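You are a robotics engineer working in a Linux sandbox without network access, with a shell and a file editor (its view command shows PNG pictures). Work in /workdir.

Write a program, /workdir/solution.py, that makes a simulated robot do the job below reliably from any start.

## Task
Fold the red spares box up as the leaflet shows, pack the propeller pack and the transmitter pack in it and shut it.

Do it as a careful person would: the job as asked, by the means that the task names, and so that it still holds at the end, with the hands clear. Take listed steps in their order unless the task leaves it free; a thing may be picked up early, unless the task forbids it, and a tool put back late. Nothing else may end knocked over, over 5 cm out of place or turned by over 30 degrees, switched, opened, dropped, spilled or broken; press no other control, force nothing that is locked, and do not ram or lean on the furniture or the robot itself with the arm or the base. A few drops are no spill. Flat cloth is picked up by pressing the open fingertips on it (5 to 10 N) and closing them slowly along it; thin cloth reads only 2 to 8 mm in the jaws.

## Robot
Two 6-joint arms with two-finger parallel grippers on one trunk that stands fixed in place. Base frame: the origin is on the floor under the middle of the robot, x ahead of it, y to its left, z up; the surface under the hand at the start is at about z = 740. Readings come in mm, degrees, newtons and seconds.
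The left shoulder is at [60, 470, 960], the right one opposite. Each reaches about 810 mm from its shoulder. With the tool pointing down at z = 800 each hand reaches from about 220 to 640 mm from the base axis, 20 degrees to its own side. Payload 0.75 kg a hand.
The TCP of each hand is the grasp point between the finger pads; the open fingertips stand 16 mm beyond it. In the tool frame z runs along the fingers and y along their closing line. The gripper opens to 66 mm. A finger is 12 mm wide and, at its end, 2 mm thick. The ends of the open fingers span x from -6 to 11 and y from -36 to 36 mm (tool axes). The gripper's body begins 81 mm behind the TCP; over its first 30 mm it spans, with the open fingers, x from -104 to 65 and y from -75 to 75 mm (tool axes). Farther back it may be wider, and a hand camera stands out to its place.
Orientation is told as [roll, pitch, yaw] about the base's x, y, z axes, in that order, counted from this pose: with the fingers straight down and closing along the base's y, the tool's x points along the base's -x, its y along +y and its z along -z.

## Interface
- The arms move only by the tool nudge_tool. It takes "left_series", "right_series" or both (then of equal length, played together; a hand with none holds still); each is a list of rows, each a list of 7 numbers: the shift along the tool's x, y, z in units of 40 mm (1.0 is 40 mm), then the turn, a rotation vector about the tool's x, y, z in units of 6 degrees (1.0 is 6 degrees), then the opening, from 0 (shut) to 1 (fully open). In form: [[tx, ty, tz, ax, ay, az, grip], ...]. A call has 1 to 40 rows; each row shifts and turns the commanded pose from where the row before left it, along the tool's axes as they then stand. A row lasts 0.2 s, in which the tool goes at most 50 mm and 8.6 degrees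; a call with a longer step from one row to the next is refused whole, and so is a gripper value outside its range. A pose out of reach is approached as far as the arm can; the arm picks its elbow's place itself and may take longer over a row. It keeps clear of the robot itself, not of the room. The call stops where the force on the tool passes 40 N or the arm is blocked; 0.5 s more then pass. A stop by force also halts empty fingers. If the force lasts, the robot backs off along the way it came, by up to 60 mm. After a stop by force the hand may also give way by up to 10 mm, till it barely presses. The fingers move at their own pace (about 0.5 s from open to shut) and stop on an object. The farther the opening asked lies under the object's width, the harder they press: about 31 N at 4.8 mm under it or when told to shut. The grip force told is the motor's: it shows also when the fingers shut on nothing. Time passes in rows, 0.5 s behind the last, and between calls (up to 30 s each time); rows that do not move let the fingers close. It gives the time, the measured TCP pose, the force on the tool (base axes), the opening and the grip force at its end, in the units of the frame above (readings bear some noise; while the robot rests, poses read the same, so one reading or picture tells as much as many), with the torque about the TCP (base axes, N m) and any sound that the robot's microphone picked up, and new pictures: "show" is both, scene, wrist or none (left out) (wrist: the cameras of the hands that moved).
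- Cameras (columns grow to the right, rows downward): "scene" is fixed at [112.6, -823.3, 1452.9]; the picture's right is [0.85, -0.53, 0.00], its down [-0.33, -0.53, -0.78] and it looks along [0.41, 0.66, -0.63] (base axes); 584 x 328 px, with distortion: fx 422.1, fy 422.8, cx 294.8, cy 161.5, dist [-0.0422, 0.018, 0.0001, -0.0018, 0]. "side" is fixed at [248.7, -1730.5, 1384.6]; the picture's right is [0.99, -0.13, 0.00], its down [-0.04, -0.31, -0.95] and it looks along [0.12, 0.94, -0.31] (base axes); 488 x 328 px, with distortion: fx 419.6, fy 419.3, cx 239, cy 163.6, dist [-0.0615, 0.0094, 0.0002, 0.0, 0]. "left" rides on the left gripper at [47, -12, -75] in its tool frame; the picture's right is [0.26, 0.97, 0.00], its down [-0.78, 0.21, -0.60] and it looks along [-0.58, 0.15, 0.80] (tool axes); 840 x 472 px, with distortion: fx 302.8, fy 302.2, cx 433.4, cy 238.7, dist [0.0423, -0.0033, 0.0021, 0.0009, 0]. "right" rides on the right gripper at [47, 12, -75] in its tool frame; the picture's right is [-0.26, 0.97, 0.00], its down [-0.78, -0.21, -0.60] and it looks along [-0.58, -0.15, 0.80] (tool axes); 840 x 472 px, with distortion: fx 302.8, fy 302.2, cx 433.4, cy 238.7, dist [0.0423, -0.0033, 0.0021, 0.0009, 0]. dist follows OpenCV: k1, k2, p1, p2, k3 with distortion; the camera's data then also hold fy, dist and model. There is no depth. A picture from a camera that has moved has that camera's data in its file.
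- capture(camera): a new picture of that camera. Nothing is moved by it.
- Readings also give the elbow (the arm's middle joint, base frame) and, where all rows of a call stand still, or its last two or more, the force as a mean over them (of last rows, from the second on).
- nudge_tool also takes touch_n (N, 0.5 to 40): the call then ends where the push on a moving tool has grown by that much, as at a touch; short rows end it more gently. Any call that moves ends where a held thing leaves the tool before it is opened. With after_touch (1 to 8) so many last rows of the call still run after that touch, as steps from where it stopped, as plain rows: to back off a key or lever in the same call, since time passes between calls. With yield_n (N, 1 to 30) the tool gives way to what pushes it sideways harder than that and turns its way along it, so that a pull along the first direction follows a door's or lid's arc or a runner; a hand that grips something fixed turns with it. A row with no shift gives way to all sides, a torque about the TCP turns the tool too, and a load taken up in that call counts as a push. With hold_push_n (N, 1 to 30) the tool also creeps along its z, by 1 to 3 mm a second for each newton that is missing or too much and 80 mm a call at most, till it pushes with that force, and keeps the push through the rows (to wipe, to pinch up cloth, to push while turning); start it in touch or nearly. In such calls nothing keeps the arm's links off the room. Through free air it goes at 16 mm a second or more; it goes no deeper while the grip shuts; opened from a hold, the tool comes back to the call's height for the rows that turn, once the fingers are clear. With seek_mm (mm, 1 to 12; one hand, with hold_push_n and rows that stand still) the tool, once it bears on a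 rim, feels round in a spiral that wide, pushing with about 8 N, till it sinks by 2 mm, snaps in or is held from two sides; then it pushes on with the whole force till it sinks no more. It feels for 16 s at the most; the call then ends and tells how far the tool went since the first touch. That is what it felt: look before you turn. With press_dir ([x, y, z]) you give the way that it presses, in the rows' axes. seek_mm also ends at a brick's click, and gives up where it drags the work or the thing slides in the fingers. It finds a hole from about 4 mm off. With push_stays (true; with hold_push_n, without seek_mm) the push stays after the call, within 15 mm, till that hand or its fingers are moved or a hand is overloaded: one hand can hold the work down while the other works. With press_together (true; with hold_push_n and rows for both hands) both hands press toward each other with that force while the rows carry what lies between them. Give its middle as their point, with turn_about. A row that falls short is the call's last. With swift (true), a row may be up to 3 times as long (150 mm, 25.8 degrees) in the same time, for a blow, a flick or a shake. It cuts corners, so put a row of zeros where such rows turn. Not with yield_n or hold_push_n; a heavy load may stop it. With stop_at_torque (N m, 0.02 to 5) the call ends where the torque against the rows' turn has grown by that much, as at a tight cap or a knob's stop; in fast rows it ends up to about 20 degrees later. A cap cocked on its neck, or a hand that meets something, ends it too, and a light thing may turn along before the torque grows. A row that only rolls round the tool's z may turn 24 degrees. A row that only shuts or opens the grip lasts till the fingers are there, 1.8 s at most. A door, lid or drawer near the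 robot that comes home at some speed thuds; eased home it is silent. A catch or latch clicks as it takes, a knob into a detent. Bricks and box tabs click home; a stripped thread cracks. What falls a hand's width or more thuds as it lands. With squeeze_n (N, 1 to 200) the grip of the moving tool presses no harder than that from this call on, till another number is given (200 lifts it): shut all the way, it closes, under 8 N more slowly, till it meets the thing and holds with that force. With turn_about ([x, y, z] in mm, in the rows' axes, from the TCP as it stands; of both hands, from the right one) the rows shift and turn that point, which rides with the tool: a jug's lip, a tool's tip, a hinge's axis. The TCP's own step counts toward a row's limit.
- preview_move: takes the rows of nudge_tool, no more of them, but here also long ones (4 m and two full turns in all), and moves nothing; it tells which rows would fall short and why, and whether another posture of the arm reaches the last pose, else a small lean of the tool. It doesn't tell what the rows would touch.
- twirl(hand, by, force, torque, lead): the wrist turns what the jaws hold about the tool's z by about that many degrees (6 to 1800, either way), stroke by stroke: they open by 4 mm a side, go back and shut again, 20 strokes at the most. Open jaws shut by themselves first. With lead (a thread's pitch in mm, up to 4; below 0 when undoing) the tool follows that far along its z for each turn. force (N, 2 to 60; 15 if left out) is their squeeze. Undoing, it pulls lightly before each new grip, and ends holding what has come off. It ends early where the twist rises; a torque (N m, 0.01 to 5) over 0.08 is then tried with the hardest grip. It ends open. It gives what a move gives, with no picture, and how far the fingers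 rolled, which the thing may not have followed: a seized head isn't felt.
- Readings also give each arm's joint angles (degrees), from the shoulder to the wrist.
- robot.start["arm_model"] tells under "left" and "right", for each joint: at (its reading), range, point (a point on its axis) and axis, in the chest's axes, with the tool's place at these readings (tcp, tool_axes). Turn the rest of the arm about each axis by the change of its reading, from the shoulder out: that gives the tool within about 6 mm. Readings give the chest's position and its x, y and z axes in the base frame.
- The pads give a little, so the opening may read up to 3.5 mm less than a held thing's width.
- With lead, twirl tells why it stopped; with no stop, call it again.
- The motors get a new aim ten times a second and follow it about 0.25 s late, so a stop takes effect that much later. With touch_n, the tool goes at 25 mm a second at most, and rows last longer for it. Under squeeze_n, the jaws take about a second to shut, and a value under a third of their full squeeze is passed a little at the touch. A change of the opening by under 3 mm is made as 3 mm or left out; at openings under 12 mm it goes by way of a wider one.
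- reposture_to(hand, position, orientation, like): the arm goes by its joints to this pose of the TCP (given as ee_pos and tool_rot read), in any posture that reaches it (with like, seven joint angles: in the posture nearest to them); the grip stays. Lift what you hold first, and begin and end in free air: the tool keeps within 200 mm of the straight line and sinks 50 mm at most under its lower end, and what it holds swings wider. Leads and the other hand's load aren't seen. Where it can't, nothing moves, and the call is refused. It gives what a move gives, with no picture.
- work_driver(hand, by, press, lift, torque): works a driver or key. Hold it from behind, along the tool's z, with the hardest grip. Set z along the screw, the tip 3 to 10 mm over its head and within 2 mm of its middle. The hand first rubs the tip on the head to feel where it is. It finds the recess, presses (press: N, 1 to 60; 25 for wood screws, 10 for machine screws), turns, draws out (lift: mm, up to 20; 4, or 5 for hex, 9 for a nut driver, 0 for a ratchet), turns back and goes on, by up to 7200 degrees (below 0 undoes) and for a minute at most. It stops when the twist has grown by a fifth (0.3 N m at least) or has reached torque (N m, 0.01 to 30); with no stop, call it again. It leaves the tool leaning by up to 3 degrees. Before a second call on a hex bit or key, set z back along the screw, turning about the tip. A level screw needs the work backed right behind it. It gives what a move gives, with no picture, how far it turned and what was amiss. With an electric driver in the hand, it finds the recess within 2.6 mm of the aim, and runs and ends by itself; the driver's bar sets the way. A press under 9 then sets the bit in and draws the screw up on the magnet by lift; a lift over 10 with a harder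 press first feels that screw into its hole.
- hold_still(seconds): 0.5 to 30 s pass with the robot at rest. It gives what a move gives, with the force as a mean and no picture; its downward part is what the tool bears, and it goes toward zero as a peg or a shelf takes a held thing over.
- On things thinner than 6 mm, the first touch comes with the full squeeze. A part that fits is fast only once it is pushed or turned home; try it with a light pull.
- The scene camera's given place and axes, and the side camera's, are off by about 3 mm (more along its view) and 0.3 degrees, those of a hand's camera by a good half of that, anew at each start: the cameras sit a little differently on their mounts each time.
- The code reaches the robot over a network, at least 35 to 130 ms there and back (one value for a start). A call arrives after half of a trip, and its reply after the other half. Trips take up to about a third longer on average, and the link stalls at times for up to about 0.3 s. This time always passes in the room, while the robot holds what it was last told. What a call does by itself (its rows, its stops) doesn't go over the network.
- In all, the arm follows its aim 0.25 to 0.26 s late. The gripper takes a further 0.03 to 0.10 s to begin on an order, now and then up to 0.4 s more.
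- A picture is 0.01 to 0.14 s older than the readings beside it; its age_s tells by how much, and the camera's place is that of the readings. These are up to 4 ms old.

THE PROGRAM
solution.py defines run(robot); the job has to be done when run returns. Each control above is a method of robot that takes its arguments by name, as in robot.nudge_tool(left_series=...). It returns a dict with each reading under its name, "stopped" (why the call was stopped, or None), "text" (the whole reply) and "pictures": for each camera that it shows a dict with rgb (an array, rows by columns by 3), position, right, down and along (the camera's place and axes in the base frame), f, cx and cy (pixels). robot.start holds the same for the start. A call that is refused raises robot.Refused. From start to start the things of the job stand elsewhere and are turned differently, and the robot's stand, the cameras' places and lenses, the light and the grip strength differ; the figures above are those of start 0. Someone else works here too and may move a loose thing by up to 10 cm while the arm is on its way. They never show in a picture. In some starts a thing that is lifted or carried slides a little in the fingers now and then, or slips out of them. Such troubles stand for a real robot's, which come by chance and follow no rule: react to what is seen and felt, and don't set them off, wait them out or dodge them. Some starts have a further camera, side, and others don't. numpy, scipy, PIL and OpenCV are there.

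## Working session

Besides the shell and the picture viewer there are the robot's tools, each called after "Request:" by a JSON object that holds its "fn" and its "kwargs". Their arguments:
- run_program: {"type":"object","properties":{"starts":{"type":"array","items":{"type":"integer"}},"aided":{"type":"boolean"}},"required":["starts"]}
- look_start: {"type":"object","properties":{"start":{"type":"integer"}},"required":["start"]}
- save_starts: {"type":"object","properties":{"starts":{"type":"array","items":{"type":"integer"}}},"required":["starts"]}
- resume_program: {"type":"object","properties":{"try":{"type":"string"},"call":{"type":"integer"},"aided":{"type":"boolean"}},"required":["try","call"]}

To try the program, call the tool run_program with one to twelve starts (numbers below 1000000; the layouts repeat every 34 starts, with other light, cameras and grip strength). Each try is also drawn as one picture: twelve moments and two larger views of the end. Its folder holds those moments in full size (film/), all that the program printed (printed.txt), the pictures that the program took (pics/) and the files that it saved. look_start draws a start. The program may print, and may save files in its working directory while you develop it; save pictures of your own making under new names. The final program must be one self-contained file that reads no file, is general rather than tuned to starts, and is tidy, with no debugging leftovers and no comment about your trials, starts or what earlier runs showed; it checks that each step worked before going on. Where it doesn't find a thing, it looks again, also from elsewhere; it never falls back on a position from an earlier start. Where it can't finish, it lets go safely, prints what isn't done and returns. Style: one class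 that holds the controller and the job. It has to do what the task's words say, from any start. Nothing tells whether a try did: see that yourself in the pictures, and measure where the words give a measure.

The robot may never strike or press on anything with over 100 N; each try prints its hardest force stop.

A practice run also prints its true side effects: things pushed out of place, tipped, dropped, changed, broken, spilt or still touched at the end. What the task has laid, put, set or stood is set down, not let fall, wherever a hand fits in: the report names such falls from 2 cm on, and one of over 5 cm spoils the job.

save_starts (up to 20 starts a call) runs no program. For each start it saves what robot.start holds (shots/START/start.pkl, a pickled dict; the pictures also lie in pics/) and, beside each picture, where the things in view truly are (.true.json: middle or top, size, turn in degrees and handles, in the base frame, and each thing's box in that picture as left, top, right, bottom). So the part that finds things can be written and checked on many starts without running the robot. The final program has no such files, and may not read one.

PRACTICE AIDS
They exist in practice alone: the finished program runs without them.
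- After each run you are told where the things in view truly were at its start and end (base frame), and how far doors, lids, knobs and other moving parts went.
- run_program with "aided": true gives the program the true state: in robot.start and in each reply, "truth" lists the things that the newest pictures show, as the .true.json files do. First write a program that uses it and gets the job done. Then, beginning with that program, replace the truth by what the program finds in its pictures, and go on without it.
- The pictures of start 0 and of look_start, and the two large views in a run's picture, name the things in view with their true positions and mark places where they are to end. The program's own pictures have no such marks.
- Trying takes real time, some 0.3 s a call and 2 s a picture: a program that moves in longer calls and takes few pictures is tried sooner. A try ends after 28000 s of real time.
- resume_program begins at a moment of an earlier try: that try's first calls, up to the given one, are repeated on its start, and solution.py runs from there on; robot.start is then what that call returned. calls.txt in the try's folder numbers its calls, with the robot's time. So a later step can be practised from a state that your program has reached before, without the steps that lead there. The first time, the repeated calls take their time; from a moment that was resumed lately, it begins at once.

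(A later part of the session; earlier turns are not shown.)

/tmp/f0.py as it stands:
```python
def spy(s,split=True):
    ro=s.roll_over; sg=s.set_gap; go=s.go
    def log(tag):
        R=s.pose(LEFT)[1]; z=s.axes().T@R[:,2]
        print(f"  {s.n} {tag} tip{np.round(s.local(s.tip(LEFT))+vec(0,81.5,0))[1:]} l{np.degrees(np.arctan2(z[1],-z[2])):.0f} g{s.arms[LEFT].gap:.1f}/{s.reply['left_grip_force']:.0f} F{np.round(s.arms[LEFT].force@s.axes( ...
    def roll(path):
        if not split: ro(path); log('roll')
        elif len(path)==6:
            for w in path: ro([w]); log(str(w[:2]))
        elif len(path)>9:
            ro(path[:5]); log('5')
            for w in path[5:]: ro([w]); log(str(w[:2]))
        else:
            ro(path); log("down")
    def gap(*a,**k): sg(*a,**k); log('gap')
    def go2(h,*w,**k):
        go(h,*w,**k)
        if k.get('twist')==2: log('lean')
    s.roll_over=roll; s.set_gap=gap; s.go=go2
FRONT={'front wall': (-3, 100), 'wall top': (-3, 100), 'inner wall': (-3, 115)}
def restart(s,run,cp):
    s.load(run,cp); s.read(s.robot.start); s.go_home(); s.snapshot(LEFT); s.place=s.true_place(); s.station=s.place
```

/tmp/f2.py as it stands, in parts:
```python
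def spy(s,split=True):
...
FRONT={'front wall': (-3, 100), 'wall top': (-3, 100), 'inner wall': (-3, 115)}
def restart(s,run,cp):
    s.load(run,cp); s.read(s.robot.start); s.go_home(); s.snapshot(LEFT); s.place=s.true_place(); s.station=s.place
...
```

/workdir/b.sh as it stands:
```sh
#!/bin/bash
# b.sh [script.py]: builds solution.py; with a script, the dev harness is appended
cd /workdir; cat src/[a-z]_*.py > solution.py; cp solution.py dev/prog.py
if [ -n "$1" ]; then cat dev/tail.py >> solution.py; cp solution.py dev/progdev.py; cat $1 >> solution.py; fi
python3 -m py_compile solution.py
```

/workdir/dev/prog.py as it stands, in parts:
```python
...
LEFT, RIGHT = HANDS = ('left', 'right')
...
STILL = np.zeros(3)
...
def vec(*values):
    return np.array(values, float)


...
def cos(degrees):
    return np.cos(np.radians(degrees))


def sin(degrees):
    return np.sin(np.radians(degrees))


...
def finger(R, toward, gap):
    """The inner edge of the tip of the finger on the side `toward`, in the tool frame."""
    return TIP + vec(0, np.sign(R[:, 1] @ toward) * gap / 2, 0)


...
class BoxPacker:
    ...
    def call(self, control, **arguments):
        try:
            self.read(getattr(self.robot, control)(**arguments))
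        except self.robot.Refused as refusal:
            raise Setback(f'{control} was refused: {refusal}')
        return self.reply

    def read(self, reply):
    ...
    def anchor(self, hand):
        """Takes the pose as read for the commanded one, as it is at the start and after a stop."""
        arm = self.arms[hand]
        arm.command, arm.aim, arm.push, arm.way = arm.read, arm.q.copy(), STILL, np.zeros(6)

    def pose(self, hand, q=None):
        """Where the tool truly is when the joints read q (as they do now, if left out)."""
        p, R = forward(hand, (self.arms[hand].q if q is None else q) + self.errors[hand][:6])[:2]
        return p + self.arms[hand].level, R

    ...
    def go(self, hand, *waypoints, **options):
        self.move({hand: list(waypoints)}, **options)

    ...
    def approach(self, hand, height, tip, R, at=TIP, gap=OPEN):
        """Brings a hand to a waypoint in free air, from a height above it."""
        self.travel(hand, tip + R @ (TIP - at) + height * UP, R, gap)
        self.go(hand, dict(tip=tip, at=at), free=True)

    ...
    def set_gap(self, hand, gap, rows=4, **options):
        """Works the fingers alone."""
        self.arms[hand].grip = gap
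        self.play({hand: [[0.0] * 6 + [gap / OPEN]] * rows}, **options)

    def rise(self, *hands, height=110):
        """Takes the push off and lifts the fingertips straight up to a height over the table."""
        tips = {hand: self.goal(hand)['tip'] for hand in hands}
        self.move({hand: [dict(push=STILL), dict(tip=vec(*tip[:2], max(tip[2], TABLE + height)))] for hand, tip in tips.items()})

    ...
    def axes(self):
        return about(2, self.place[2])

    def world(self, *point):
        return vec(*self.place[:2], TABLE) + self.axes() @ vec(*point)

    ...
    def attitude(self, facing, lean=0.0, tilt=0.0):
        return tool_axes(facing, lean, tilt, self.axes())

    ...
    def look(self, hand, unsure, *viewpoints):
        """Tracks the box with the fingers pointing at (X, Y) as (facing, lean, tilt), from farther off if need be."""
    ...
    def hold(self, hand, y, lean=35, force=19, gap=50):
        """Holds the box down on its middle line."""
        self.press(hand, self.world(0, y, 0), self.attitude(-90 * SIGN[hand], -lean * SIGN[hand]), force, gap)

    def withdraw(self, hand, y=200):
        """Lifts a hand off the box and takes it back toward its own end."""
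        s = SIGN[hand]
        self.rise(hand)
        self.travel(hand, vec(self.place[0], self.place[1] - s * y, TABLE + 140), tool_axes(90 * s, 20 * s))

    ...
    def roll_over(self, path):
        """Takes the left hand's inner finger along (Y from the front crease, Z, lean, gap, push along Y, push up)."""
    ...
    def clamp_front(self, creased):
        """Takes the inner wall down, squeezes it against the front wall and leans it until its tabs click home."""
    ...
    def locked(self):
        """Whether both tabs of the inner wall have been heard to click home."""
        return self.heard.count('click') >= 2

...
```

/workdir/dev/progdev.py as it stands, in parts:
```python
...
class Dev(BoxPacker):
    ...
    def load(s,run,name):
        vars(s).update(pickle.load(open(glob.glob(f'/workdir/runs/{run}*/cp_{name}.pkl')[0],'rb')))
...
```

Request:
{"fn": "resume_program", "kwargs": {"try": "runs/065_start13", "call": 403, "aided": true}}

```text
start 13: the program ran to its end; ended at 945 s after 45 calls; force stops 0; side effects: none; picture: runs/066_start13/film.png
truly, at the start (base frame, mm): red spares box middle [464.0, 21.0, 741.0], turned 179.0 degrees; propeller pack middle [343.0, 286.0, 749.0], turned 35.0 degrees; red spares box inside top [464.0, 19.0, 743.0], turned 179.0 degrees; transmitter pack middle [496.0, 297.0, 749.0], turned -170.0 degrees; red spares box right side middle [352.0, 23.0, 741.0], turned to 0.0 degrees (shut 90.0, open 0.0); red spares box right back ear middle [351.0, -84.0, 741.0], turned to 0.0 degrees (shut 90.0, open 0.0); red spares box back wall middle [463.0, -86.0, 741.0], turned to -0.0 degrees (shut 90.0, open 0.0); red spares box right front ear middle [354.0, 131.0, 741.0], turned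 to -0.0 degrees (shut 90.0, open 0.0); red spares box right lid wing middle [359.0, -190.0, 741.0], turned to 0.0 degrees (shut 90.0, open 0.0); red spares box inner wall middle [467.0, 186.0, 741.0], turned to -0.0 degrees (shut 90.0, open 0.0); red spares box front wall middle [466.0, 128.0, 741.0], turned to -0.0 degrees (shut 90.0, open 0.0); red spares box lid middle [461.0, -188.0, 741.0], turned to 0.0 degrees (shut 90.0, open 0.0); red spares box wall top middle [467.0, 157.0, 741.0], turned to -0.0 degrees (shut 90.0, open 0.0); red spares box left side middle [577.0, 19.0, 741.0], turned to 0.0 degrees (shut 90.0, open 0.0); red spares box left back ear middle [575.0, -88.0, 741.0], turned to 0.0 degrees (shut 90.0, open 0.0); red spares box left lid wing middle [562.0, -193.0, 741.0], turned to 0.0 degrees (shut 90.0, open 0.0)
truly, at the end (base frame, mm): red spares box middle [334.0, -72.0, 741.0], turned -177.0 degrees; propeller pack middle [383.0, 288.0, 749.0], turned 0.0 degrees; red spares box inside top [335.0, -74.0, 743.0], turned -177.0 degrees; transmitter pack middle [496.0, 297.0, 749.0], turned -170.0 degrees; red spares box lid middle [346.0, -281.0, 741.0], turned to 0.0 degrees (shut 90.0, open 0.0); red spares box back wall middle [340.0, -179.0, 741.0], turned to -0.0 degrees (shut 90.0, open 0.0); red spares box right back ear middle [281.0, -155.0, 767.0], turned to 85.4 degrees (shut 90.0, open 0.0); red spares box left back ear middle [398.0, -149.0, 768.0], turned to 84.9 degrees (shut 90.0, open 0.0); red spares box right side middle [248.0, -76.0, 767.0], turned to 89.9 degrees (shut 90.0, open 0.0); red spares box inner wall middle [330.0, 18.0, 797.0], turned to 78.2 degrees (shut 90.0, open 0.0); red spares box right front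 ear middle [273.0, 4.0, 767.0], turned to 88.9 degrees (shut 90.0, open 0.0); red spares box right lid wing middle [244.0, -289.0, 742.0], turned to 0.3 degrees (shut 90.0, open 0.0); red spares box left lid wing middle [447.0, -279.0, 742.0], turned to 0.2 degrees (shut 90.0, open 0.0); red spares box wall top middle [328.0, 41.0, 785.0], turned to 30.5 degrees (shut 90.0, open 0.0); red spares box lid flap middle [351.0, -378.0, 742.0], turned to 0.1 degrees (shut 90.0, open 0.0); red spares box front wall middle [329.0, 25.0, 762.0], turned to 52.2 degrees (shut 90.0, open 0.0)
truly, parts that move: red spares box right side turns from 90 (shut) to 0 (open) degrees: 0 at the start, 0 to 151.1 on the way, 89.9 at the end; red spares box right back ear turns from 90 (shut) to 0 (open) degrees: 0 at the start, -46 to 148.9 on the way, 85.4 at the end; red spares box back wall turns from 90 (shut) to 0 (open) degrees: -0 at the start, -0.1 to 2.4 on the way, -0 at the end; red spares box right front ear turns from 90 (shut) to 0 (open) degrees: -0 at the start, -46.1 to 150.8 on the way, 88.9 at the end; red spares box right lid wing turns from 90 (shut) to 0 (open) degrees: 0 at the start, 0 to 0.4 on the way, 0.3 at the end; red spares box inner wall turns from 90 (shut) to 0 (open) degrees: -0 at the start, -0.3 to 134.8 on the way, 78.2 at the end; red spares box front wall turns from 90 (shut) to 0 (open) degrees: -0 at the start, -0.3 to 90.6 on the way, 52.2 at the end; red spares box lid turns from 90 (shut) to 0 (open) degrees: 0 at the start, -0.4 to 0.2 on the way, 0 at the end
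```

```bash
cd /workdir; grep -v jump runs/066_start13/o.txt | cut -c1-130; echo; grep -v jump runs/062_start3/o.txt | cut -c1-130 | head -16
```

```text
 see 340 l  318/346 [ 336.1  -64.8 -177.8] e[ 2.1 -0.8  0.2] fw=3/0 wt=-3/1 iw=12/15
  348 5 tip[-45.  65.] l43 g14.1/0 F[-6. -4.] fw29 wt14 iw53 e[1.1 2.2 0.2]
  349 (-22, 72) tip[-24.  73.] l40 g34.4/0 F[-9.  4.] fw54 wt10 iw44 e[1.1 2.2 0.2]
  350 (-6, 71) tip[-6. 75.] l37 g42.4/1 F[-8.  7.] fw71 wt8 iw41 e[1.1 2.2 0.2]
  351 (6, 68) tip[ 9. 73.] l33 g42.9/2 F[-8.  8.] fw80 wt11 iw49 e[1.1 2.2 0.2]
  352 (12, 65) tip[15. 70.] l29 g43.0/2 F[-7.  8.] fw84 wt13 iw54 e[1.1 2.2 0.2]
  353 (16, 59) tip[15. 58.] l24 g42.7/1 F[-7.  7.] fw80 wt14 iw94 e[1.1 2.2 0.2]
  354 (19, 53) tip[15. 52.] l21 g43.0/2 F[-7. 10.] fw82 wt13 iw111 e[1.1 2.2 0.2]
  355 (19, 45) tip[16. 48.] l18 g43.5/2 F[-5. 12.] fw86 wt12 iw122 e[1.1 2.2 0.2]
  357 down tip[ 5. 24.] l-3 g19.4/17 F[13. -1.] fw90 wt23 iw135 e[ 2.1 -3.8 -0.8]
  358 gap tip[ 6. 24.] l-3 g16.8/19 F[13. -1.] fw91 wt30 iw132 e[ 2.1 -1.8 -0.8]
  359 gap tip[ 6. 24.] l-2 g23.0/3 F[7. 0.] fw90 wt22 iw132 e[ 2.1 -4.8 -0.8]
  360 gap tip[ 6. 25.] l-2 g15.8/18 F[9. 1.] fw91 wt32 iw132 e[ 1.1 -1.8 -0.8]
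  361 gap tip[ 6. 25.] l-2 g25.0/3 F[9. 0.] fw89 wt22 iw129 e[ 2.1 -4.8 -0.8]
  362 gap tip[ 6. 25.] l-2 g15.5/16 F[ 9. -0.] fw91 wt33 iw132 e[ 1.1 -1.8 -0.8]
  363 gap tip[ 6. 25.] l-2 g26.9/1 F[8. 0.] fw89 wt23 iw127 e[ 2.1 -5.8 -0.8]
  364 gap tip[ 6. 26.] l-2 g15.0/19 F[8. 0.] fw91 wt33 iw131 e[ 1.1 -1.8 -0.8]
  365 gap tip[ 6. 26.] l-2 g29.1/0 F[ 5. -1.] fw89 wt24 iw126 e[ 1.1 -3.8 -0.8]
  366 gap tip[ 6. 26.] l-2 g14.2/21 F[-1.  0.] fw91 wt35 iw131 e[ 1.1 -0.8  0.2]
  367 lean tip[ 5. 25.] l-8 g11.5/20 F[10.  1.] fw91 wt48 iw126 e[ 1.1  1.2 -0.8]
  368 lean tip[ 6. 28.] l-12 g11.0/21 F[-8.  2.] fw91 wt57 iw122 e[0.1 3.2 0.2] t1
  369 lean tip[ 7. 30.] l-17 g12.8/21 F[10.  5.] fw90 wt59 iw120 e[-0.9  5.2  0.2] t2
  370 lean tip[ 4. 31.] l-21 g14.6/21 F[-10.   3.] fw90 wt59 iw120 e[ 2.1  3.2 -0.8] t2
  371 gap tip[ 4. 32.] l-21 g65.9/0 F[4. 2.] fw57 wt30 iw78 e[ 2.1  6.2 -0.8]
 see 376 l  273/313 [ 335.4  -70.6 -177.3] e[ 1.4  1.4 -0.3] fw=54/52 wt=49/30 iw=59/78 nfe=85/89

 see 402 l  220/250 [ 341.7  -66.  -176. ] e[7.7 1.  1. ] fw=3/-0 wt=-2/1 iw=10/12 fbe=85/78
  410 5 tip[-42.  68.] l43 g14.4/0 F[-3. -5.] fw39 wt12 iw42 e[6.7 2.  1. ]
  411 (-22, 74) tip[-22.  75.] l40 g35.2/0 F[-8.  3.] fw62 wt8 iw32 e[6.7 2.  1. ]
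  412 (-5, 74) tip[-3. 76.] l36 g42.4/0 F[-8.  4.] fw78 wt7 iw30 e[6.7 2.  1. ]
  413 (8, 71) tip[11. 73.] l32 g42.8/0 F[-8.  4.] fw90 wt6 iw30 e[6.7 2.  1. ]
  414 (15, 67) tip[17. 68.] l29 g42.4/0 F[-11.   7.] fw90 wt14 iw42 e[6.7 2.  1. ]
  415 (19, 60) tip[22. 61.] l25 g43.2/2 F[-7.  9.] fw90 wt33 iw46 e[6.7 2.  1. ]
  416 (21, 53) tip[19. 50.] l20 g43.6/2 F[-5.  9.] fw85 wt69 iw46 e[6.7 2.  1. ]
  417 (20, 45) tip[19. 42.] l18 g44.0/3 F[-2.  8.] fw87 wt86 iw47 e[6.7 2.  1. ]
  419 (26, 40) tip[22. 33.] l11 g43.2/1 F[-6.  4.] fw88 wt96 iw44 e[6.7 1.  1. ]
  420 (30, 32) tip[27. 26.] l3 g37.6/1 F[-9.  4.] fw88 wt95 iw40 e[ 7.7 -6.   1. ]
  421 (5, 22) tip[ 8. 25.] l-2 g13.6/23 F[11. -1.] fw90 wt73 iw98 e[3.7 3.  1. ] t1
  422 gap tip[ 8. 25.] l-2 g12.0/19 F[11. -2.] fw90 wt70 iw103 e[3.7 3.  1. ] t1
  423 gap tip[ 8. 25.] l-2 g12.0/10 F[ 7. -2.] fw90 wt70 iw104 e[3.7 4.  1. ] t1
  424 gap tip[ 7. 26.] l-2 g8.4/27 F[ 7. -2.] fw90 wt69 iw111 e[3.7 5.  1. ] t1
  425 lean tip[ 7. 25.] l-7 g9.2/27 F[7. 2.] fw90 wt76 iw104 e[ 3.7  5.  -0. ] t1
```

```bash
cd /workdir; cat /tmp/f0.py > /tmp/f2.py; cat >> /tmp/f2.py <<'E'
def script(s):
    restart(s,'065_start13','6'); s.angles['inner wall']=12; s.arms[LEFT].level=vec(0,0,1.5); spy(s,False); s.withdraw(RIGHT)
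    s.look(LEFT,FRONT,(0, -130, 90, 12, 0), (30, -110, 180, 15, -20))
    s.withdraw(LEFT); s.hold(RIGHT, 38, lean=24, force=16, gap=8)
    s.approach(LEFT, 60, s.world(0, -199, 4), s.attitude(180, 42), gap=0)
    for w in [(-106,3,42,0,0,0),(-98,17,43,0,0,0),(-91,33,44,0,0,1),(-81,48,45,0,1,1),(-69,59,45,0,1,1),(-54,64,45,0,1,1),(-38,65,45,10,2,0),(-22,65,43,25,2,0),(-8,65,40,38,3,0),(2,65,38,42,6,-2),
              (8,64,36,44,12,-7),(13,60,32,44,11,-11),(16,54,27,44,5,-12),(19,45,18,44,-2,-9)]:
        s.roll_over([w])
    s.go(RIGHT, dict(push=STILL), dict(tip=s.world(0, 50, 70)), dict(tip=s.world(0, 170, 120)))
    s.clamp_front(False)
    s.look(LEFT,FRONT,(0, -70, 90, 12, 0), (30, -50, 180, -9, -20))
E
./b.sh /tmp/f2.py
```

```text
(no output)
```

Request:
{"fn": "resume_program", "kwargs": {"try": "runs/065_start13", "call": 403, "aided": true}}

```text
start 13: the program ran to its end; ended at 908 s after 28 calls; force stops 1, the hardest at 40 N; side effects: kit box is still touched; kit box inner is still touched; picture: runs/067_start13/film.png
truly, at the start (base frame, mm): red spares box middle [464.0, 21.0, 741.0], turned 179.0 degrees; propeller pack middle [343.0, 286.0, 749.0], turned 35.0 degrees; red spares box inside top [464.0, 19.0, 743.0], turned 179.0 degrees; transmitter pack middle [496.0, 297.0, 749.0], turned -170.0 degrees; red spares box right side middle [352.0, 23.0, 741.0], turned to 0.0 degrees (shut 90.0, open 0.0); red spares box right back ear middle [351.0, -84.0, 741.0], turned to 0.0 degrees (shut 90.0, open 0.0); red spares box back wall middle [463.0, -86.0, 741.0], turned to -0.0 degrees (shut 90.0, open 0.0); red spares box right front ear middle [354.0, 131.0, 741.0], turned to -0.0 degrees (shut 90.0,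 open 0.0); red spares box right lid wing middle [359.0, -190.0, 741.0], turned to 0.0 degrees (shut 90.0, open 0.0); red spares box inner wall middle [467.0, 186.0, 741.0], turned to -0.0 degrees (shut 90.0, open 0.0); red spares box front wall middle [466.0, 128.0, 741.0], turned to -0.0 degrees (shut 90.0, open 0.0); red spares box lid middle [461.0, -188.0, 741.0], turned to 0.0 degrees (shut 90.0, open 0.0); red spares box wall top middle [467.0, 157.0, 741.0], turned to -0.0 degrees (shut 90.0, open 0.0); red spares box left side middle [577.0, 19.0, 741.0], turned to 0.0 degrees (shut 90.0, open 0.0); red spares box left back ear middle [575.0, -88.0, 741.0], turned to 0.0 degrees (shut 90.0, open 0.0); red spares box left lid wing middle [562.0, -193.0, 741.0], turned to 0.0 degrees (shut 90.0, open 0.0)
truly, at the end (base frame, mm): red spares box middle [336.0, -68.0, 741.0], turned -179.0 degrees; propeller pack middle [383.0, 288.0, 749.0], turned 0.0 degrees; red spares box inside top [336.0, -69.0, 743.0], turned -179.0 degrees; transmitter pack middle [496.0, 297.0, 749.0], turned -170.0 degrees; red spares box inner wall middle [334.0, 42.0, 785.0], turned to 108.5 degrees (shut 90.0, open 0.0); red spares box wall top middle [333.0, 61.0, 769.0], turned to 8.7 degrees (shut 90.0, open 0.0); red spares box front wall middle [334.0, 36.0, 754.0], turned to 29.5 degrees (shut 90.0, open 0.0); red spares box back wall middle [339.0, -175.0, 741.0], turned to 0.1 degrees (shut 90.0, open 0.0); red spares box left back ear middle [397.0, -147.0, 768.0], turned to 85.0 degrees (shut 90.0, open 0.0); red spares box left front ear middle [392.0, 12.0, 768.0], turned to 89.5 degrees (shut 90.0, open 0.0); red spares box right back ear middle [280.0, -150.0,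 767.0], turned to 85.6 degrees (shut 90.0, open 0.0); red spares box right front ear middle [277.0, 10.0, 767.0], turned to 88.0 degrees (shut 90.0, open 0.0); red spares box left side middle [424.0, -66.0, 767.0], turned to 88.1 degrees (shut 90.0, open 0.0); red spares box right side middle [250.0, -70.0, 767.0], turned to 89.3 degrees (shut 90.0, open 0.0); red spares box lid middle [342.0, -277.0, 742.0], turned to -0.1 degrees (shut 90.0, open 0.0); red spares box left lid wing middle [443.0, -278.0, 742.0], turned to 0.1 degrees (shut 90.0, open 0.0)
truly, parts that move: red spares box right side turns from 90 (shut) to 0 (open) degrees: 0 at the start, 0 to 89.5 on the way, 89.3 at the end; red spares box right back ear turns from 90 (shut) to 0 (open) degrees: 0 at the start, 0 to 85.6 on the way, 85.6 at the end; red spares box back wall turns from 90 (shut) to 0 (open) degrees: -0 at the start, -0 to 0.1 on the way, 0.1 at the end; red spares box right front ear turns from 90 (shut) to 0 (open) degrees: -0 at the start, -0 to 88 on the way, 88 at the end; red spares box right lid wing turns from 90 (shut) to 0 (open) degrees: 0 at the start, 0 to 0.3 on the way, 0.3 at the end; red spares box inner wall turns from 90 (shut) to 0 (open) degrees: -0 at the start, -0 to 111.1 on the way, 108.5 at the end; red spares box front wall turns from 90 (shut) to 0 (open) degrees: -0 at the start, -0 to 35.9 on the way, 29.5 at the end; red spares box lid turns from 90 (shut) to 0 (open) degrees: 0 at the start, -0.1 to 0 on the way, -0.1 at the end
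```

```bash
cd /workdir; grep -v jump runs/067_start13/o.txt | cut -c1-130
```

```text
 see 340 l  319/349 [ 336.2  -64.8 -177.8] e[ 2.2 -0.8  0.2] fw=3/0 wt=-3/1 iw=11/15
  348 roll tip[-107.    3.] l42 g0.0/17 F[-5.  4.] fw0 wt1 iw15 e[ 2.2 -1.8  0.2]
  349 roll tip[-102.   12.] l43 g0.0/17 F[-5. -5.] fw0 wt2 iw19 e[ 2.2 -0.8  0.2]
  350 roll tip[-94.  31.] l44 g0.0/16 F[-5. -4.] fw3 wt8 iw29 e[ 1.2 -0.8  0.2]
  351 roll tip[-82.  48.] l45 g0.0/16 F[-5. -4.] fw10 wt11 iw35 e[ 1.2 -0.8  0.2]
  352 roll tip[-70.  58.] l45 g0.0/17 F[-5. -6.] fw15 wt14 iw41 e[ 2.2 -0.8  0.2]
  353 roll tip[-56.  64.] l45 g0.0/18 F[-10.   4.] fw19 wt15 iw54 e[ 2.2 -0.8  0.2]
  354 roll tip[-39.  66.] l45 g8.8/0 F[-8.  5.] fw24 wt14 iw72 e[ 2.2 -0.8  0.2]
  355 roll tip[-23.  65.] l43 g25.0/0 F[-9.  4.] fw25 wt14 iw89 e[ 2.2 -0.8  0.2]
  356 roll tip[-11.  66.] l40 g39.0/2 F[-17.   8.] fw32 wt12 iw96 e[1.2 0.2 0.2]
  357 roll tip[-2. 67.] l38 g43.5/3 F[-24.  14.] fw33 wt13 iw110 e[1.2 1.2 0.2]
   ! 358 Fl [-12.6  30.9  22.3] ['roll_over', 'go2', 'go']
  358 roll tip[ 3. 68.] l36 g44.2/4 F[-31.  22.] fw36 wt14 iw111 e[0.2 2.2 0.2]
   ! STOP 359 stopped in row 2 (left hand): the force on the tool passed its limit at 40 N (the readings are from after the  ['rol
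SETBACK 359 stopped in row 2 (left hand): the force on the tool passed its limit at 40 N (the readings are from after the stop); t
```

```bash
cd /workdir; cat /tmp/f0.py > /tmp/f2.py; cat >> /tmp/f2.py <<'E'
def arc(r,a,*rest): return (-r*cos(a),1.4+r*sin(a),*rest)
def script(s):
    restart(s,'065_start13','6'); s.angles['inner wall']=12; s.arms[LEFT].level=vec(0,0,1.5); spy(s,False); s.withdraw(RIGHT)
    s.look(LEFT,FRONT,(0, -130, 90, 12, 0), (30, -110, 180, 15, -20))
    s.withdraw(LEFT); s.hold(RIGHT, 38, lean=24, force=16, gap=8)
    s.approach(LEFT, 60, s.world(0, -199, 4), s.attitude(180, 42), gap=0)
    for w in [[(-106,3,42,0,0,0),(-98,17,43,0,0,0)],[arc(99,20,44,0,0,1),arc(99,32,45,0,1,2)],[arc(99,45,45,0,2,2),arc(99,58,45,0,2,1)],[arc(99,71,42,0,3,0),arc(99,84,38,0,3,0),arc(99,97,34,0,3,0)]]:
        s.roll_over(w)
    s.call('hold_still',seconds=3)
    s.roll_over([arc(99,80,38,0,0,0),arc(99,60,45,0,0,0),arc(99,40,48,0,0,0)])
    s.roll_over([arc(80,30,52,0,0,0),arc(68.5,32,55,0,0,0)])
    for w in [[arc(68.5,45,53,0,1,1),arc(68.5,58,50,10,2,1)],[arc(68.5,70,46,25,3,1),arc(68.5,82,42,38,4,0)],[(1,70,39,42,6,-1)],[(7,69,36,44,12,-6)],[(14,65,32,44,12,-11)],[(19,57,26,44,6,-12)],[(20,47,18,44,-1,-9)]]:
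        s.roll_over(w)
    s.go(RIGHT, dict(push=STILL), dict(tip=s.world(0, 50, 70)), dict(tip=s.world(0, 170, 120)))
    s.clamp_front(False)
    s.look(LEFT,FRONT,(0, -70, 90, 12, 0), (30, -50, 180, -9, -20))
E
./b.sh /tmp/f2.py
```

```text
(no output)
```

Request:
{"fn": "resume_program", "kwargs": {"try": "runs/065_start13", "call": 403, "aided": true}}

```text
start 13: the program ran to its end; ended at 960 s after 51 calls; force stops 0; side effects: none; picture: runs/068_start13/film.png
truly, at the start (base frame, mm): red spares box middle [464.0, 21.0, 741.0], turned 179.0 degrees; propeller pack middle [343.0, 286.0, 749.0], turned 35.0 degrees; red spares box inside top [464.0, 19.0, 743.0], turned 179.0 degrees; transmitter pack middle [496.0, 297.0, 749.0], turned -170.0 degrees; red spares box right side middle [352.0, 23.0, 741.0], turned to 0.0 degrees (shut 90.0, open 0.0); red spares box right back ear middle [351.0, -84.0, 741.0], turned to 0.0 degrees (shut 90.0, open 0.0); red spares box back wall middle [463.0, -86.0, 741.0], turned to -0.0 degrees (shut 90.0, open 0.0); red spares box right front ear middle [354.0, 131.0, 741.0], turned to -0.0 degrees (shut 90.0, open 0.0); red spares box right lid wing middle [359.0, -190.0, 741.0], turned to 0.0 degrees (shut 90.0, open 0.0); red spares box inner wall middle [467.0, 186.0, 741.0], turned to -0.0 degrees (shut 90.0, open 0.0); red spares box front wall middle [466.0, 128.0, 741.0], turned to -0.0 degrees (shut 90.0, open 0.0); red spares box lid middle [461.0, -188.0, 741.0], turned to 0.0 degrees (shut 90.0, open 0.0); red spares box wall top middle [467.0, 157.0, 741.0], turned to -0.0 degrees (shut 90.0, open 0.0); red spares box left side middle [577.0, 19.0, 741.0], turned to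 0.0 degrees (shut 90.0, open 0.0); red spares box left back ear middle [575.0, -88.0, 741.0], turned to 0.0 degrees (shut 90.0, open 0.0); red spares box left lid wing middle [562.0, -193.0, 741.0], turned to 0.0 degrees (shut 90.0, open 0.0)
truly, at the end (base frame, mm): red spares box middle [335.0, -68.0, 742.0], turned -177.0 degrees; propeller pack middle [383.0, 288.0, 749.0], turned 0.0 degrees; red spares box inside top [335.0, -70.0, 743.0], turned -177.0 degrees; transmitter pack middle [496.0, 297.0, 749.0], turned -170.0 degrees; red spares box lid middle [345.0, -277.0, 741.0], turned to 0.0 degrees (shut 90.0, open 0.0); red spares box back wall middle [340.0, -175.0, 742.0], turned to -0.0 degrees (shut 90.0, open 0.0); red spares box left back ear middle [398.0, -146.0, 768.0], turned to 84.9 degrees (shut 90.0, open 0.0); red spares box right back ear middle [281.0, -151.0, 767.0], turned to 85.5 degrees (shut 90.0, open 0.0); red spares box right side middle [249.0, -72.0, 767.0], turned to 90.0 degrees (shut 90.0, open 0.0); red spares box wall top middle [331.0, 10.0, 793.0], turned to 79.2 degrees (shut 90.0, open 0.0); red spares box left lid wing middle [447.0, -276.0, 742.0], turned to 0.1 degrees (shut 90.0, open 0.0); red spares box right lid wing middle [244.0, -285.0, 742.0], turned to 0.3 degrees (shut 90.0, open 0.0); red spares box inner wall middle [332.0, 6.0, 769.0], turned to 99.8 degrees (shut 90.0, open 0.0); red spares box front wall middle [331.0, 13.0, 767.0], turned to 89.5 degrees (shut 90.0, open 0.0); red spares box lid flap middle [350.0, -375.0, 742.0], turned to 0.1 degrees (shut 90.0, open 0.0); red spares box left side middle [422.0, -64.0, 767.0], turned to 88.8 degrees (shut 90.0, open 0.0)
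truly, parts that move: red spares box right side turns from 90 (shut) to 0 (open) degrees: 0 at the start, 0 to 90.3 on the way, 90 at the end; red spares box right back ear turns from 90 (shut) to 0 (open) degrees: 0 at the start, 0 to 85.6 on the way, 85.5 at the end; red spares box back wall turns from 90 (shut) to 0 (open) degrees: -0 at the start, -0 to 1.1 on the way, -0 at the end; red spares box right front ear turns from 90 (shut) to 0 (open) degrees: -0 at the start, -0 to 101 on the way, 89.6 at the end; red spares box right lid wing turns from 90 (shut) to 0 (open) degrees: 0 at the start, 0 to 0.3 on the way, 0.3 at the end; red spares box inner wall turns from 90 (shut) to 0 (open) degrees: -0 at the start, -0 to 108.1 on the way, 99.8 at the end; red spares box front wall turns from 90 (shut) to 0 (open) degrees: -0 at the start, -0 to 91 on the way, 89.5 at the end; red spares box lid turns from 90 (shut) to 0 (open) degrees: 0 at the start, -0.1 to 0 on the way, 0 at the end
```

```bash
cd /workdir; grep -v jump runs/068_start13/o.txt | cut -c1-130
```

```text
 see 340 l  318/347 [ 336.1  -64.7 -177.8] e[ 2.1 -0.7  0.2] fw=3/0 wt=-3/1 iw=11/15
  348 roll tip[-102.   15.] l43 g0.0/16 F[-5. -4.] fw0 wt2 iw18 e[ 2.1 -0.7  0.2]
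  349 roll tip[-85.  53.] l45 g0.0/17 F[-4. -7.] fw14 wt9 iw30 e[2.1 0.3 0.2]
  350 roll tip[-54.  83.] l45 g0.0/17 F[-3. -7.] fw38 wt10 iw31 e[2.1 0.3 0.2]
  351 roll tip[ 13. 102.] l34 g0.0/17 F[-9.  2.] fw80 wt8 iw29 e[2.1 0.3 0.2]
  353 roll tip[-75.  66.] l48 g0.0/16 F[1. 3.] fw43 wt1 iw17 e[2.1 1.3 0.2]
  354 roll tip[-60.  38.] l55 g0.0/16 F[-4.  5.] fw43 wt1 iw17 e[2.1 1.3 0.2]
  355 roll tip[-36.  60.] l51 g9.8/0 F[-3. -5.] fw56 wt1 iw17 e[2.1 1.3 0.2]
  356 roll tip[-10.  70.] l42 g37.8/0 F[-8.  3.] fw79 wt2 iw17 e[2.1 1.3 0.2]
  357 roll tip[ 2. 72.] l40 g40.6/0 F[-8.  4.] fw88 wt2 iw17 e[2.1 1.3 0.2]
  358 roll tip[ 9. 69.] l36 g43.4/0 F[-11.   6.] fw90 wt8 iw24 e[2.1 1.3 0.2]
  359 roll tip[15. 65.] l32 g43.8/0 F[-11.  10.] fw91 wt28 iw34 e[2.1 1.3 0.2]
  360 roll tip[19. 56.] l26 g44.5/2 F[-7. 12.] fw91 wt62 iw34 e[2.1 1.3 0.2]
  361 roll tip[19. 55.] l19 g44.2/0 F[-12.  19.] fw91 wt64 iw36 e[2.1 1.3 0.2]
  363 roll tip[ 6. 26.] l-3 g19.4/20 F[11. -2.] fw89 wt96 iw63 e[ 1.1 -1.7  0.2]
  364 gap tip[ 6. 26.] l-3 g19.2/19 F[10. -2.] fw89 wt96 iw64 e[ 1.1 -1.7  0.2]
  365 gap tip[ 6. 26.] l-3 g25.0/4 F[ 9. -0.] fw89 wt95 iw56 e[ 1.1 -3.7  0.2]
  366 gap tip[ 6. 27.] l-3 g18.2/21 F[9. 0.] fw89 wt92 iw70 e[ 1.1 -1.7  0.2]
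  367 gap tip[ 6. 26.] l-2 g25.8/2 F[13. -2.] fw88 wt91 iw60 e[ 1.1 -3.7  0.2]
  368 gap tip[ 6. 26.] l-2 g18.2/21 F[12. -1.] fw89 wt91 iw70 e[ 1.1 -1.7  0.2]
  369 gap tip[ 7. 26.] l-2 g29.4/0 F[12. -1.] fw88 wt88 iw60 e[ 1.1 -4.7  0.2]
  370 gap tip[ 6. 27.] l-2 g17.4/21 F[8. 0.] fw89 wt88 iw74 e[ 1.1 -1.7  0.2]
  371 gap tip[ 6. 27.] l-2 g31.7/0 F[10. -0.] fw88 wt86 iw63 e[ 1.1 -2.7  0.2]
  372 gap tip[ 7. 28.] l-2 g15.7/21 F[10. -0.] fw89 wt81 iw84 e[1.1 0.3 0.2]
  373 lean tip[ 7. 28.] l-7 g15.7/21 F[-3.  3.] fw90 wt76 iw92 e[0.1 0.3 0.2]
  374 lean tip[ 8. 30.] l-12 g16.3/21 F[5. 4.] fw91 wt73 iw96 e[0.1 2.3 0.2] t1
  375 lean tip[ 8. 30.] l-17 g13.0/21 F[10.  4.] fw90 wt72 iw108 e[-0.9  6.3  0.2] t1
   ! 376 heard click, click
  376 lean tip[ 4. 30.] l-21 g14.7/21 F[-8.  3.] fw90 wt80 iw101 e[ 1.1  3.3 -0.8] t1
  377 gap tip[ 3. 31.] l-21 g49.8/0 F[-16.   2.] fw90 wt79 iw100 e[ 1.1  3.3 -0.8]
 see 382 l  295/306 [ 336.4  -68.8 -177.4] e[ 1.4 -0.8 -0.4] fw=89/90 wt=89/79 iw=99/100
```

```bash
cd /workdir; cat /tmp/f0.py > /tmp/f2.py; cat >> /tmp/f2.py <<'E'
def script(s):
    restart0=s.go_home; s.load('065_start13','6'); s.read(s.robot.start); s.place=vec(336.1,-64.7,182.2); s.arms[LEFT].level=vec(0,0,1.5)
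    for h in HANDS: s.anchor(h); s.arms[h].grip=s.arms[h].gap
    s.arms[LEFT].grip=44; s.arms[LEFT].at=finger(s.pose(LEFT)[1],s.axes()[:,1],44)
    spy(s,False)
    for w in [(27,42,12,42,0,-7),(33,31,5,42,0,-6),(34,20,-1,40,0,-5),(29,12,-3,35,0,-4),(21,12,-3,26,-1,-1),(13,13,-3,16,0,0),(5,14,-3,0,0,0)]:
        s.roll_over([w])
    s.set_gap(LEFT,0,squeeze_n=200)
    for lean in -8,-13,-18,-22:
        if not s.locked(): s.go(LEFT, dict(R=s.attitude(180, lean)), twist=2)
    s.set_gap(LEFT,50); s.rise(LEFT)
E
./b.sh /tmp/f2.py; sed -n '424,428p' runs/068_start13/calls.txt | cut -c1-100; wc -l runs/068_start13/calls.txt; sed -n '1,2p' runs/068_start13/calls.txt | cut -c1-100; tail -22 runs/068_start13/calls.txt | cut -c1-90 | head -4
```

```text
424 906.9 s hold_still
425 910.5 s nudge_tool
426 912.2 s nudge_tool
427 914.0 s nudge_tool
428 915.8 s nudge_tool
454 runs/068_start13/calls.txt
1 1.1 s reposture_to
2 2.9 s reposture_to
433 921.2 s nudge_tool
434 924.9 s nudge_tool
435 927.9 s nudge_tool
436 929.2 s nudge_tool
```

```bash
cd /workdir && ls src dev && wc -l src/* && cat b.sh && cat /tmp/f2.py && cat /tmp/f0.py
```

```text
dev:
__pycache__
acts.py
cal17.pkl
cond.py
core.py
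ctl.py
ctl0.py
fitcal.py
flat.py
grid.py
harness.py
ident.py
ident2.py
kin.py
mock.py
prog.py
progdev.py
replay.py
sub.py
tail.py
top.py
truth.py

src:
a_head.py
b_arms.py
c_see.py
d_carry.py
e_folds.py
f_lid.py
g_packs.py
h_job.py
  396 src/a_head.py
  175 src/b_arms.py
  210 src/c_see.py
   90 src/d_carry.py
  256 src/e_folds.py
  114 src/f_lid.py
  117 src/g_packs.py
   62 src/h_job.py
 1420 total
#!/bin/bash
# b.sh [script.py]: builds solution.py; with a script, the dev harness is appended
cd /workdir; cat src/[a-z]_*.py > solution.py; cp solution.py dev/prog.py
if [ -n "$1" ]; then cat dev/tail.py >> solution.py; cp solution.py dev/progdev.py; cat $1 >> solution.py; fi
python3 -m py_compile solution.py
def spy(s,split=True):
    ro=s.roll_over; sg=s.set_gap; go=s.go
    def log(tag):
        R=s.pose(LEFT)[1]; z=s.axes().T@R[:,2]
        print(f"  {s.n} {tag} tip{np.round(s.local(s.tip(LEFT))+vec(0,81.5,0))[1:]} l{np.degrees(np.arctan2(z[1],-z[2])):.0f} g{s.arms[LEFT].gap:.1f}/{s.reply['left_grip_force']:.0f} F{np.round(s.arms[LEFT].force@s.axes())[1:]} fw{s.ang('front wall'):.0f} wt{s.ang('wall top'):.0f} iw{s.ang('inner wall'):.0f}",s.err())
    def roll(path):
        if not split: ro(path); log('roll')
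        elif len(path)==6:
            for w in path: ro([w]); log(str(w[:2]))
        elif len(path)>9:
            ro(path[:5]); log('5')
            for w in path[5:]: ro([w]); log(str(w[:2]))
        else:
            ro(path); log("down")
    def gap(*a,**k): sg(*a,**k); log('gap')
    def go2(h,*w,**k):
        go(h,*w,**k)
        if k.get('twist')==2: log('lean')
    s.roll_over=roll; s.set_gap=gap; s.go=go2
FRONT={'front wall': (-3, 100), 'wall top': (-3, 100), 'inner wall': (-3, 115)}
def restart(s,run,cp):
    s.load(run,cp); s.read(s.robot.start); s.go_home(); s.snapshot(LEFT); s.place=s.true_place(); s.station=s.place
def script(s):
    restart0=s.go_home; s.load('065_start13','6'); s.read(s.robot.start); s.place=vec(336.1,-64.7,182.2); s.arms[LEFT].level=vec(0,0,1.5)
    for h in HANDS: s.anchor(h); s.arms[h].grip=s.arms[h].gap
    s.arms[LEFT].grip=44; s.arms[LEFT].at=finger(s.pose(LEFT)[1],s.axes()[:,1],44)
    spy(s,False)
    for w in [(27,42,12,42,0,-7),(33,31,5,42,0,-6),(34,20,-1,40,0,-5),(29,12,-3,35,0,-4),(21,12,-3,26,-1,-1),(13,13,-3,16,0,0),(5,14,-3,0,0,0)]:
        s.roll_over([w])
    s.set_gap(LEFT,0,squeeze_n=200)
    for lean in -8,-13,-18,-22:
        if not s.locked(): s.go(LEFT, dict(R=s.attitude(180, lean)), twist=2)
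    s.set_gap(LEFT,50); s.rise(LEFT)
def spy(s,split=True):
    ro=s.roll_over; sg=s.set_gap; go=s.go
    def log(tag):
        R=s.pose(LEFT)[1]; z=s.axes().T@R[:,2]
        print(f"  {s.n} {tag} tip{np.round(s.local(s.tip(LEFT))+vec(0,81.5,0))[1:]} l{np.degrees(np.arctan2(z[1],-z[2])):.0f} g{s.arms[LEFT].gap:.1f}/{s.reply['left_grip_force']:.0f} F{np.round(s.arms[LEFT].force@s.axes())[1:]} fw{s.ang('front wall'):.0f} wt{s.ang('wall top'):.0f} iw{s.ang('inner wall'):.0f}",s.err())
    def roll(path):
        if not split: ro(path); log('roll')
        elif len(path)==6:
            for w in path: ro([w]); log(str(w[:2]))
        elif len(path)>9:
            ro(path[:5]); log('5')
            for w in path[5:]: ro([w]); log(str(w[:2]))
        else:
            ro(path); log("down")
    def gap(*a,**k): sg(*a,**k); log('gap')
    def go2(h,*w,**k):
        go(h,*w,**k)
        if k.get('twist')==2: log('lean')
    s.roll_over=roll; s.set_gap=gap; s.go=go2
FRONT={'front wall': (-3, 100), 'wall top': (-3, 100), 'inner wall': (-3, 115)}
def restart(s,run,cp):
    s.load(run,cp); s.read(s.robot.start); s.go_home(); s.snapshot(LEFT); s.place=s.true_place(); s.station=s.place
```

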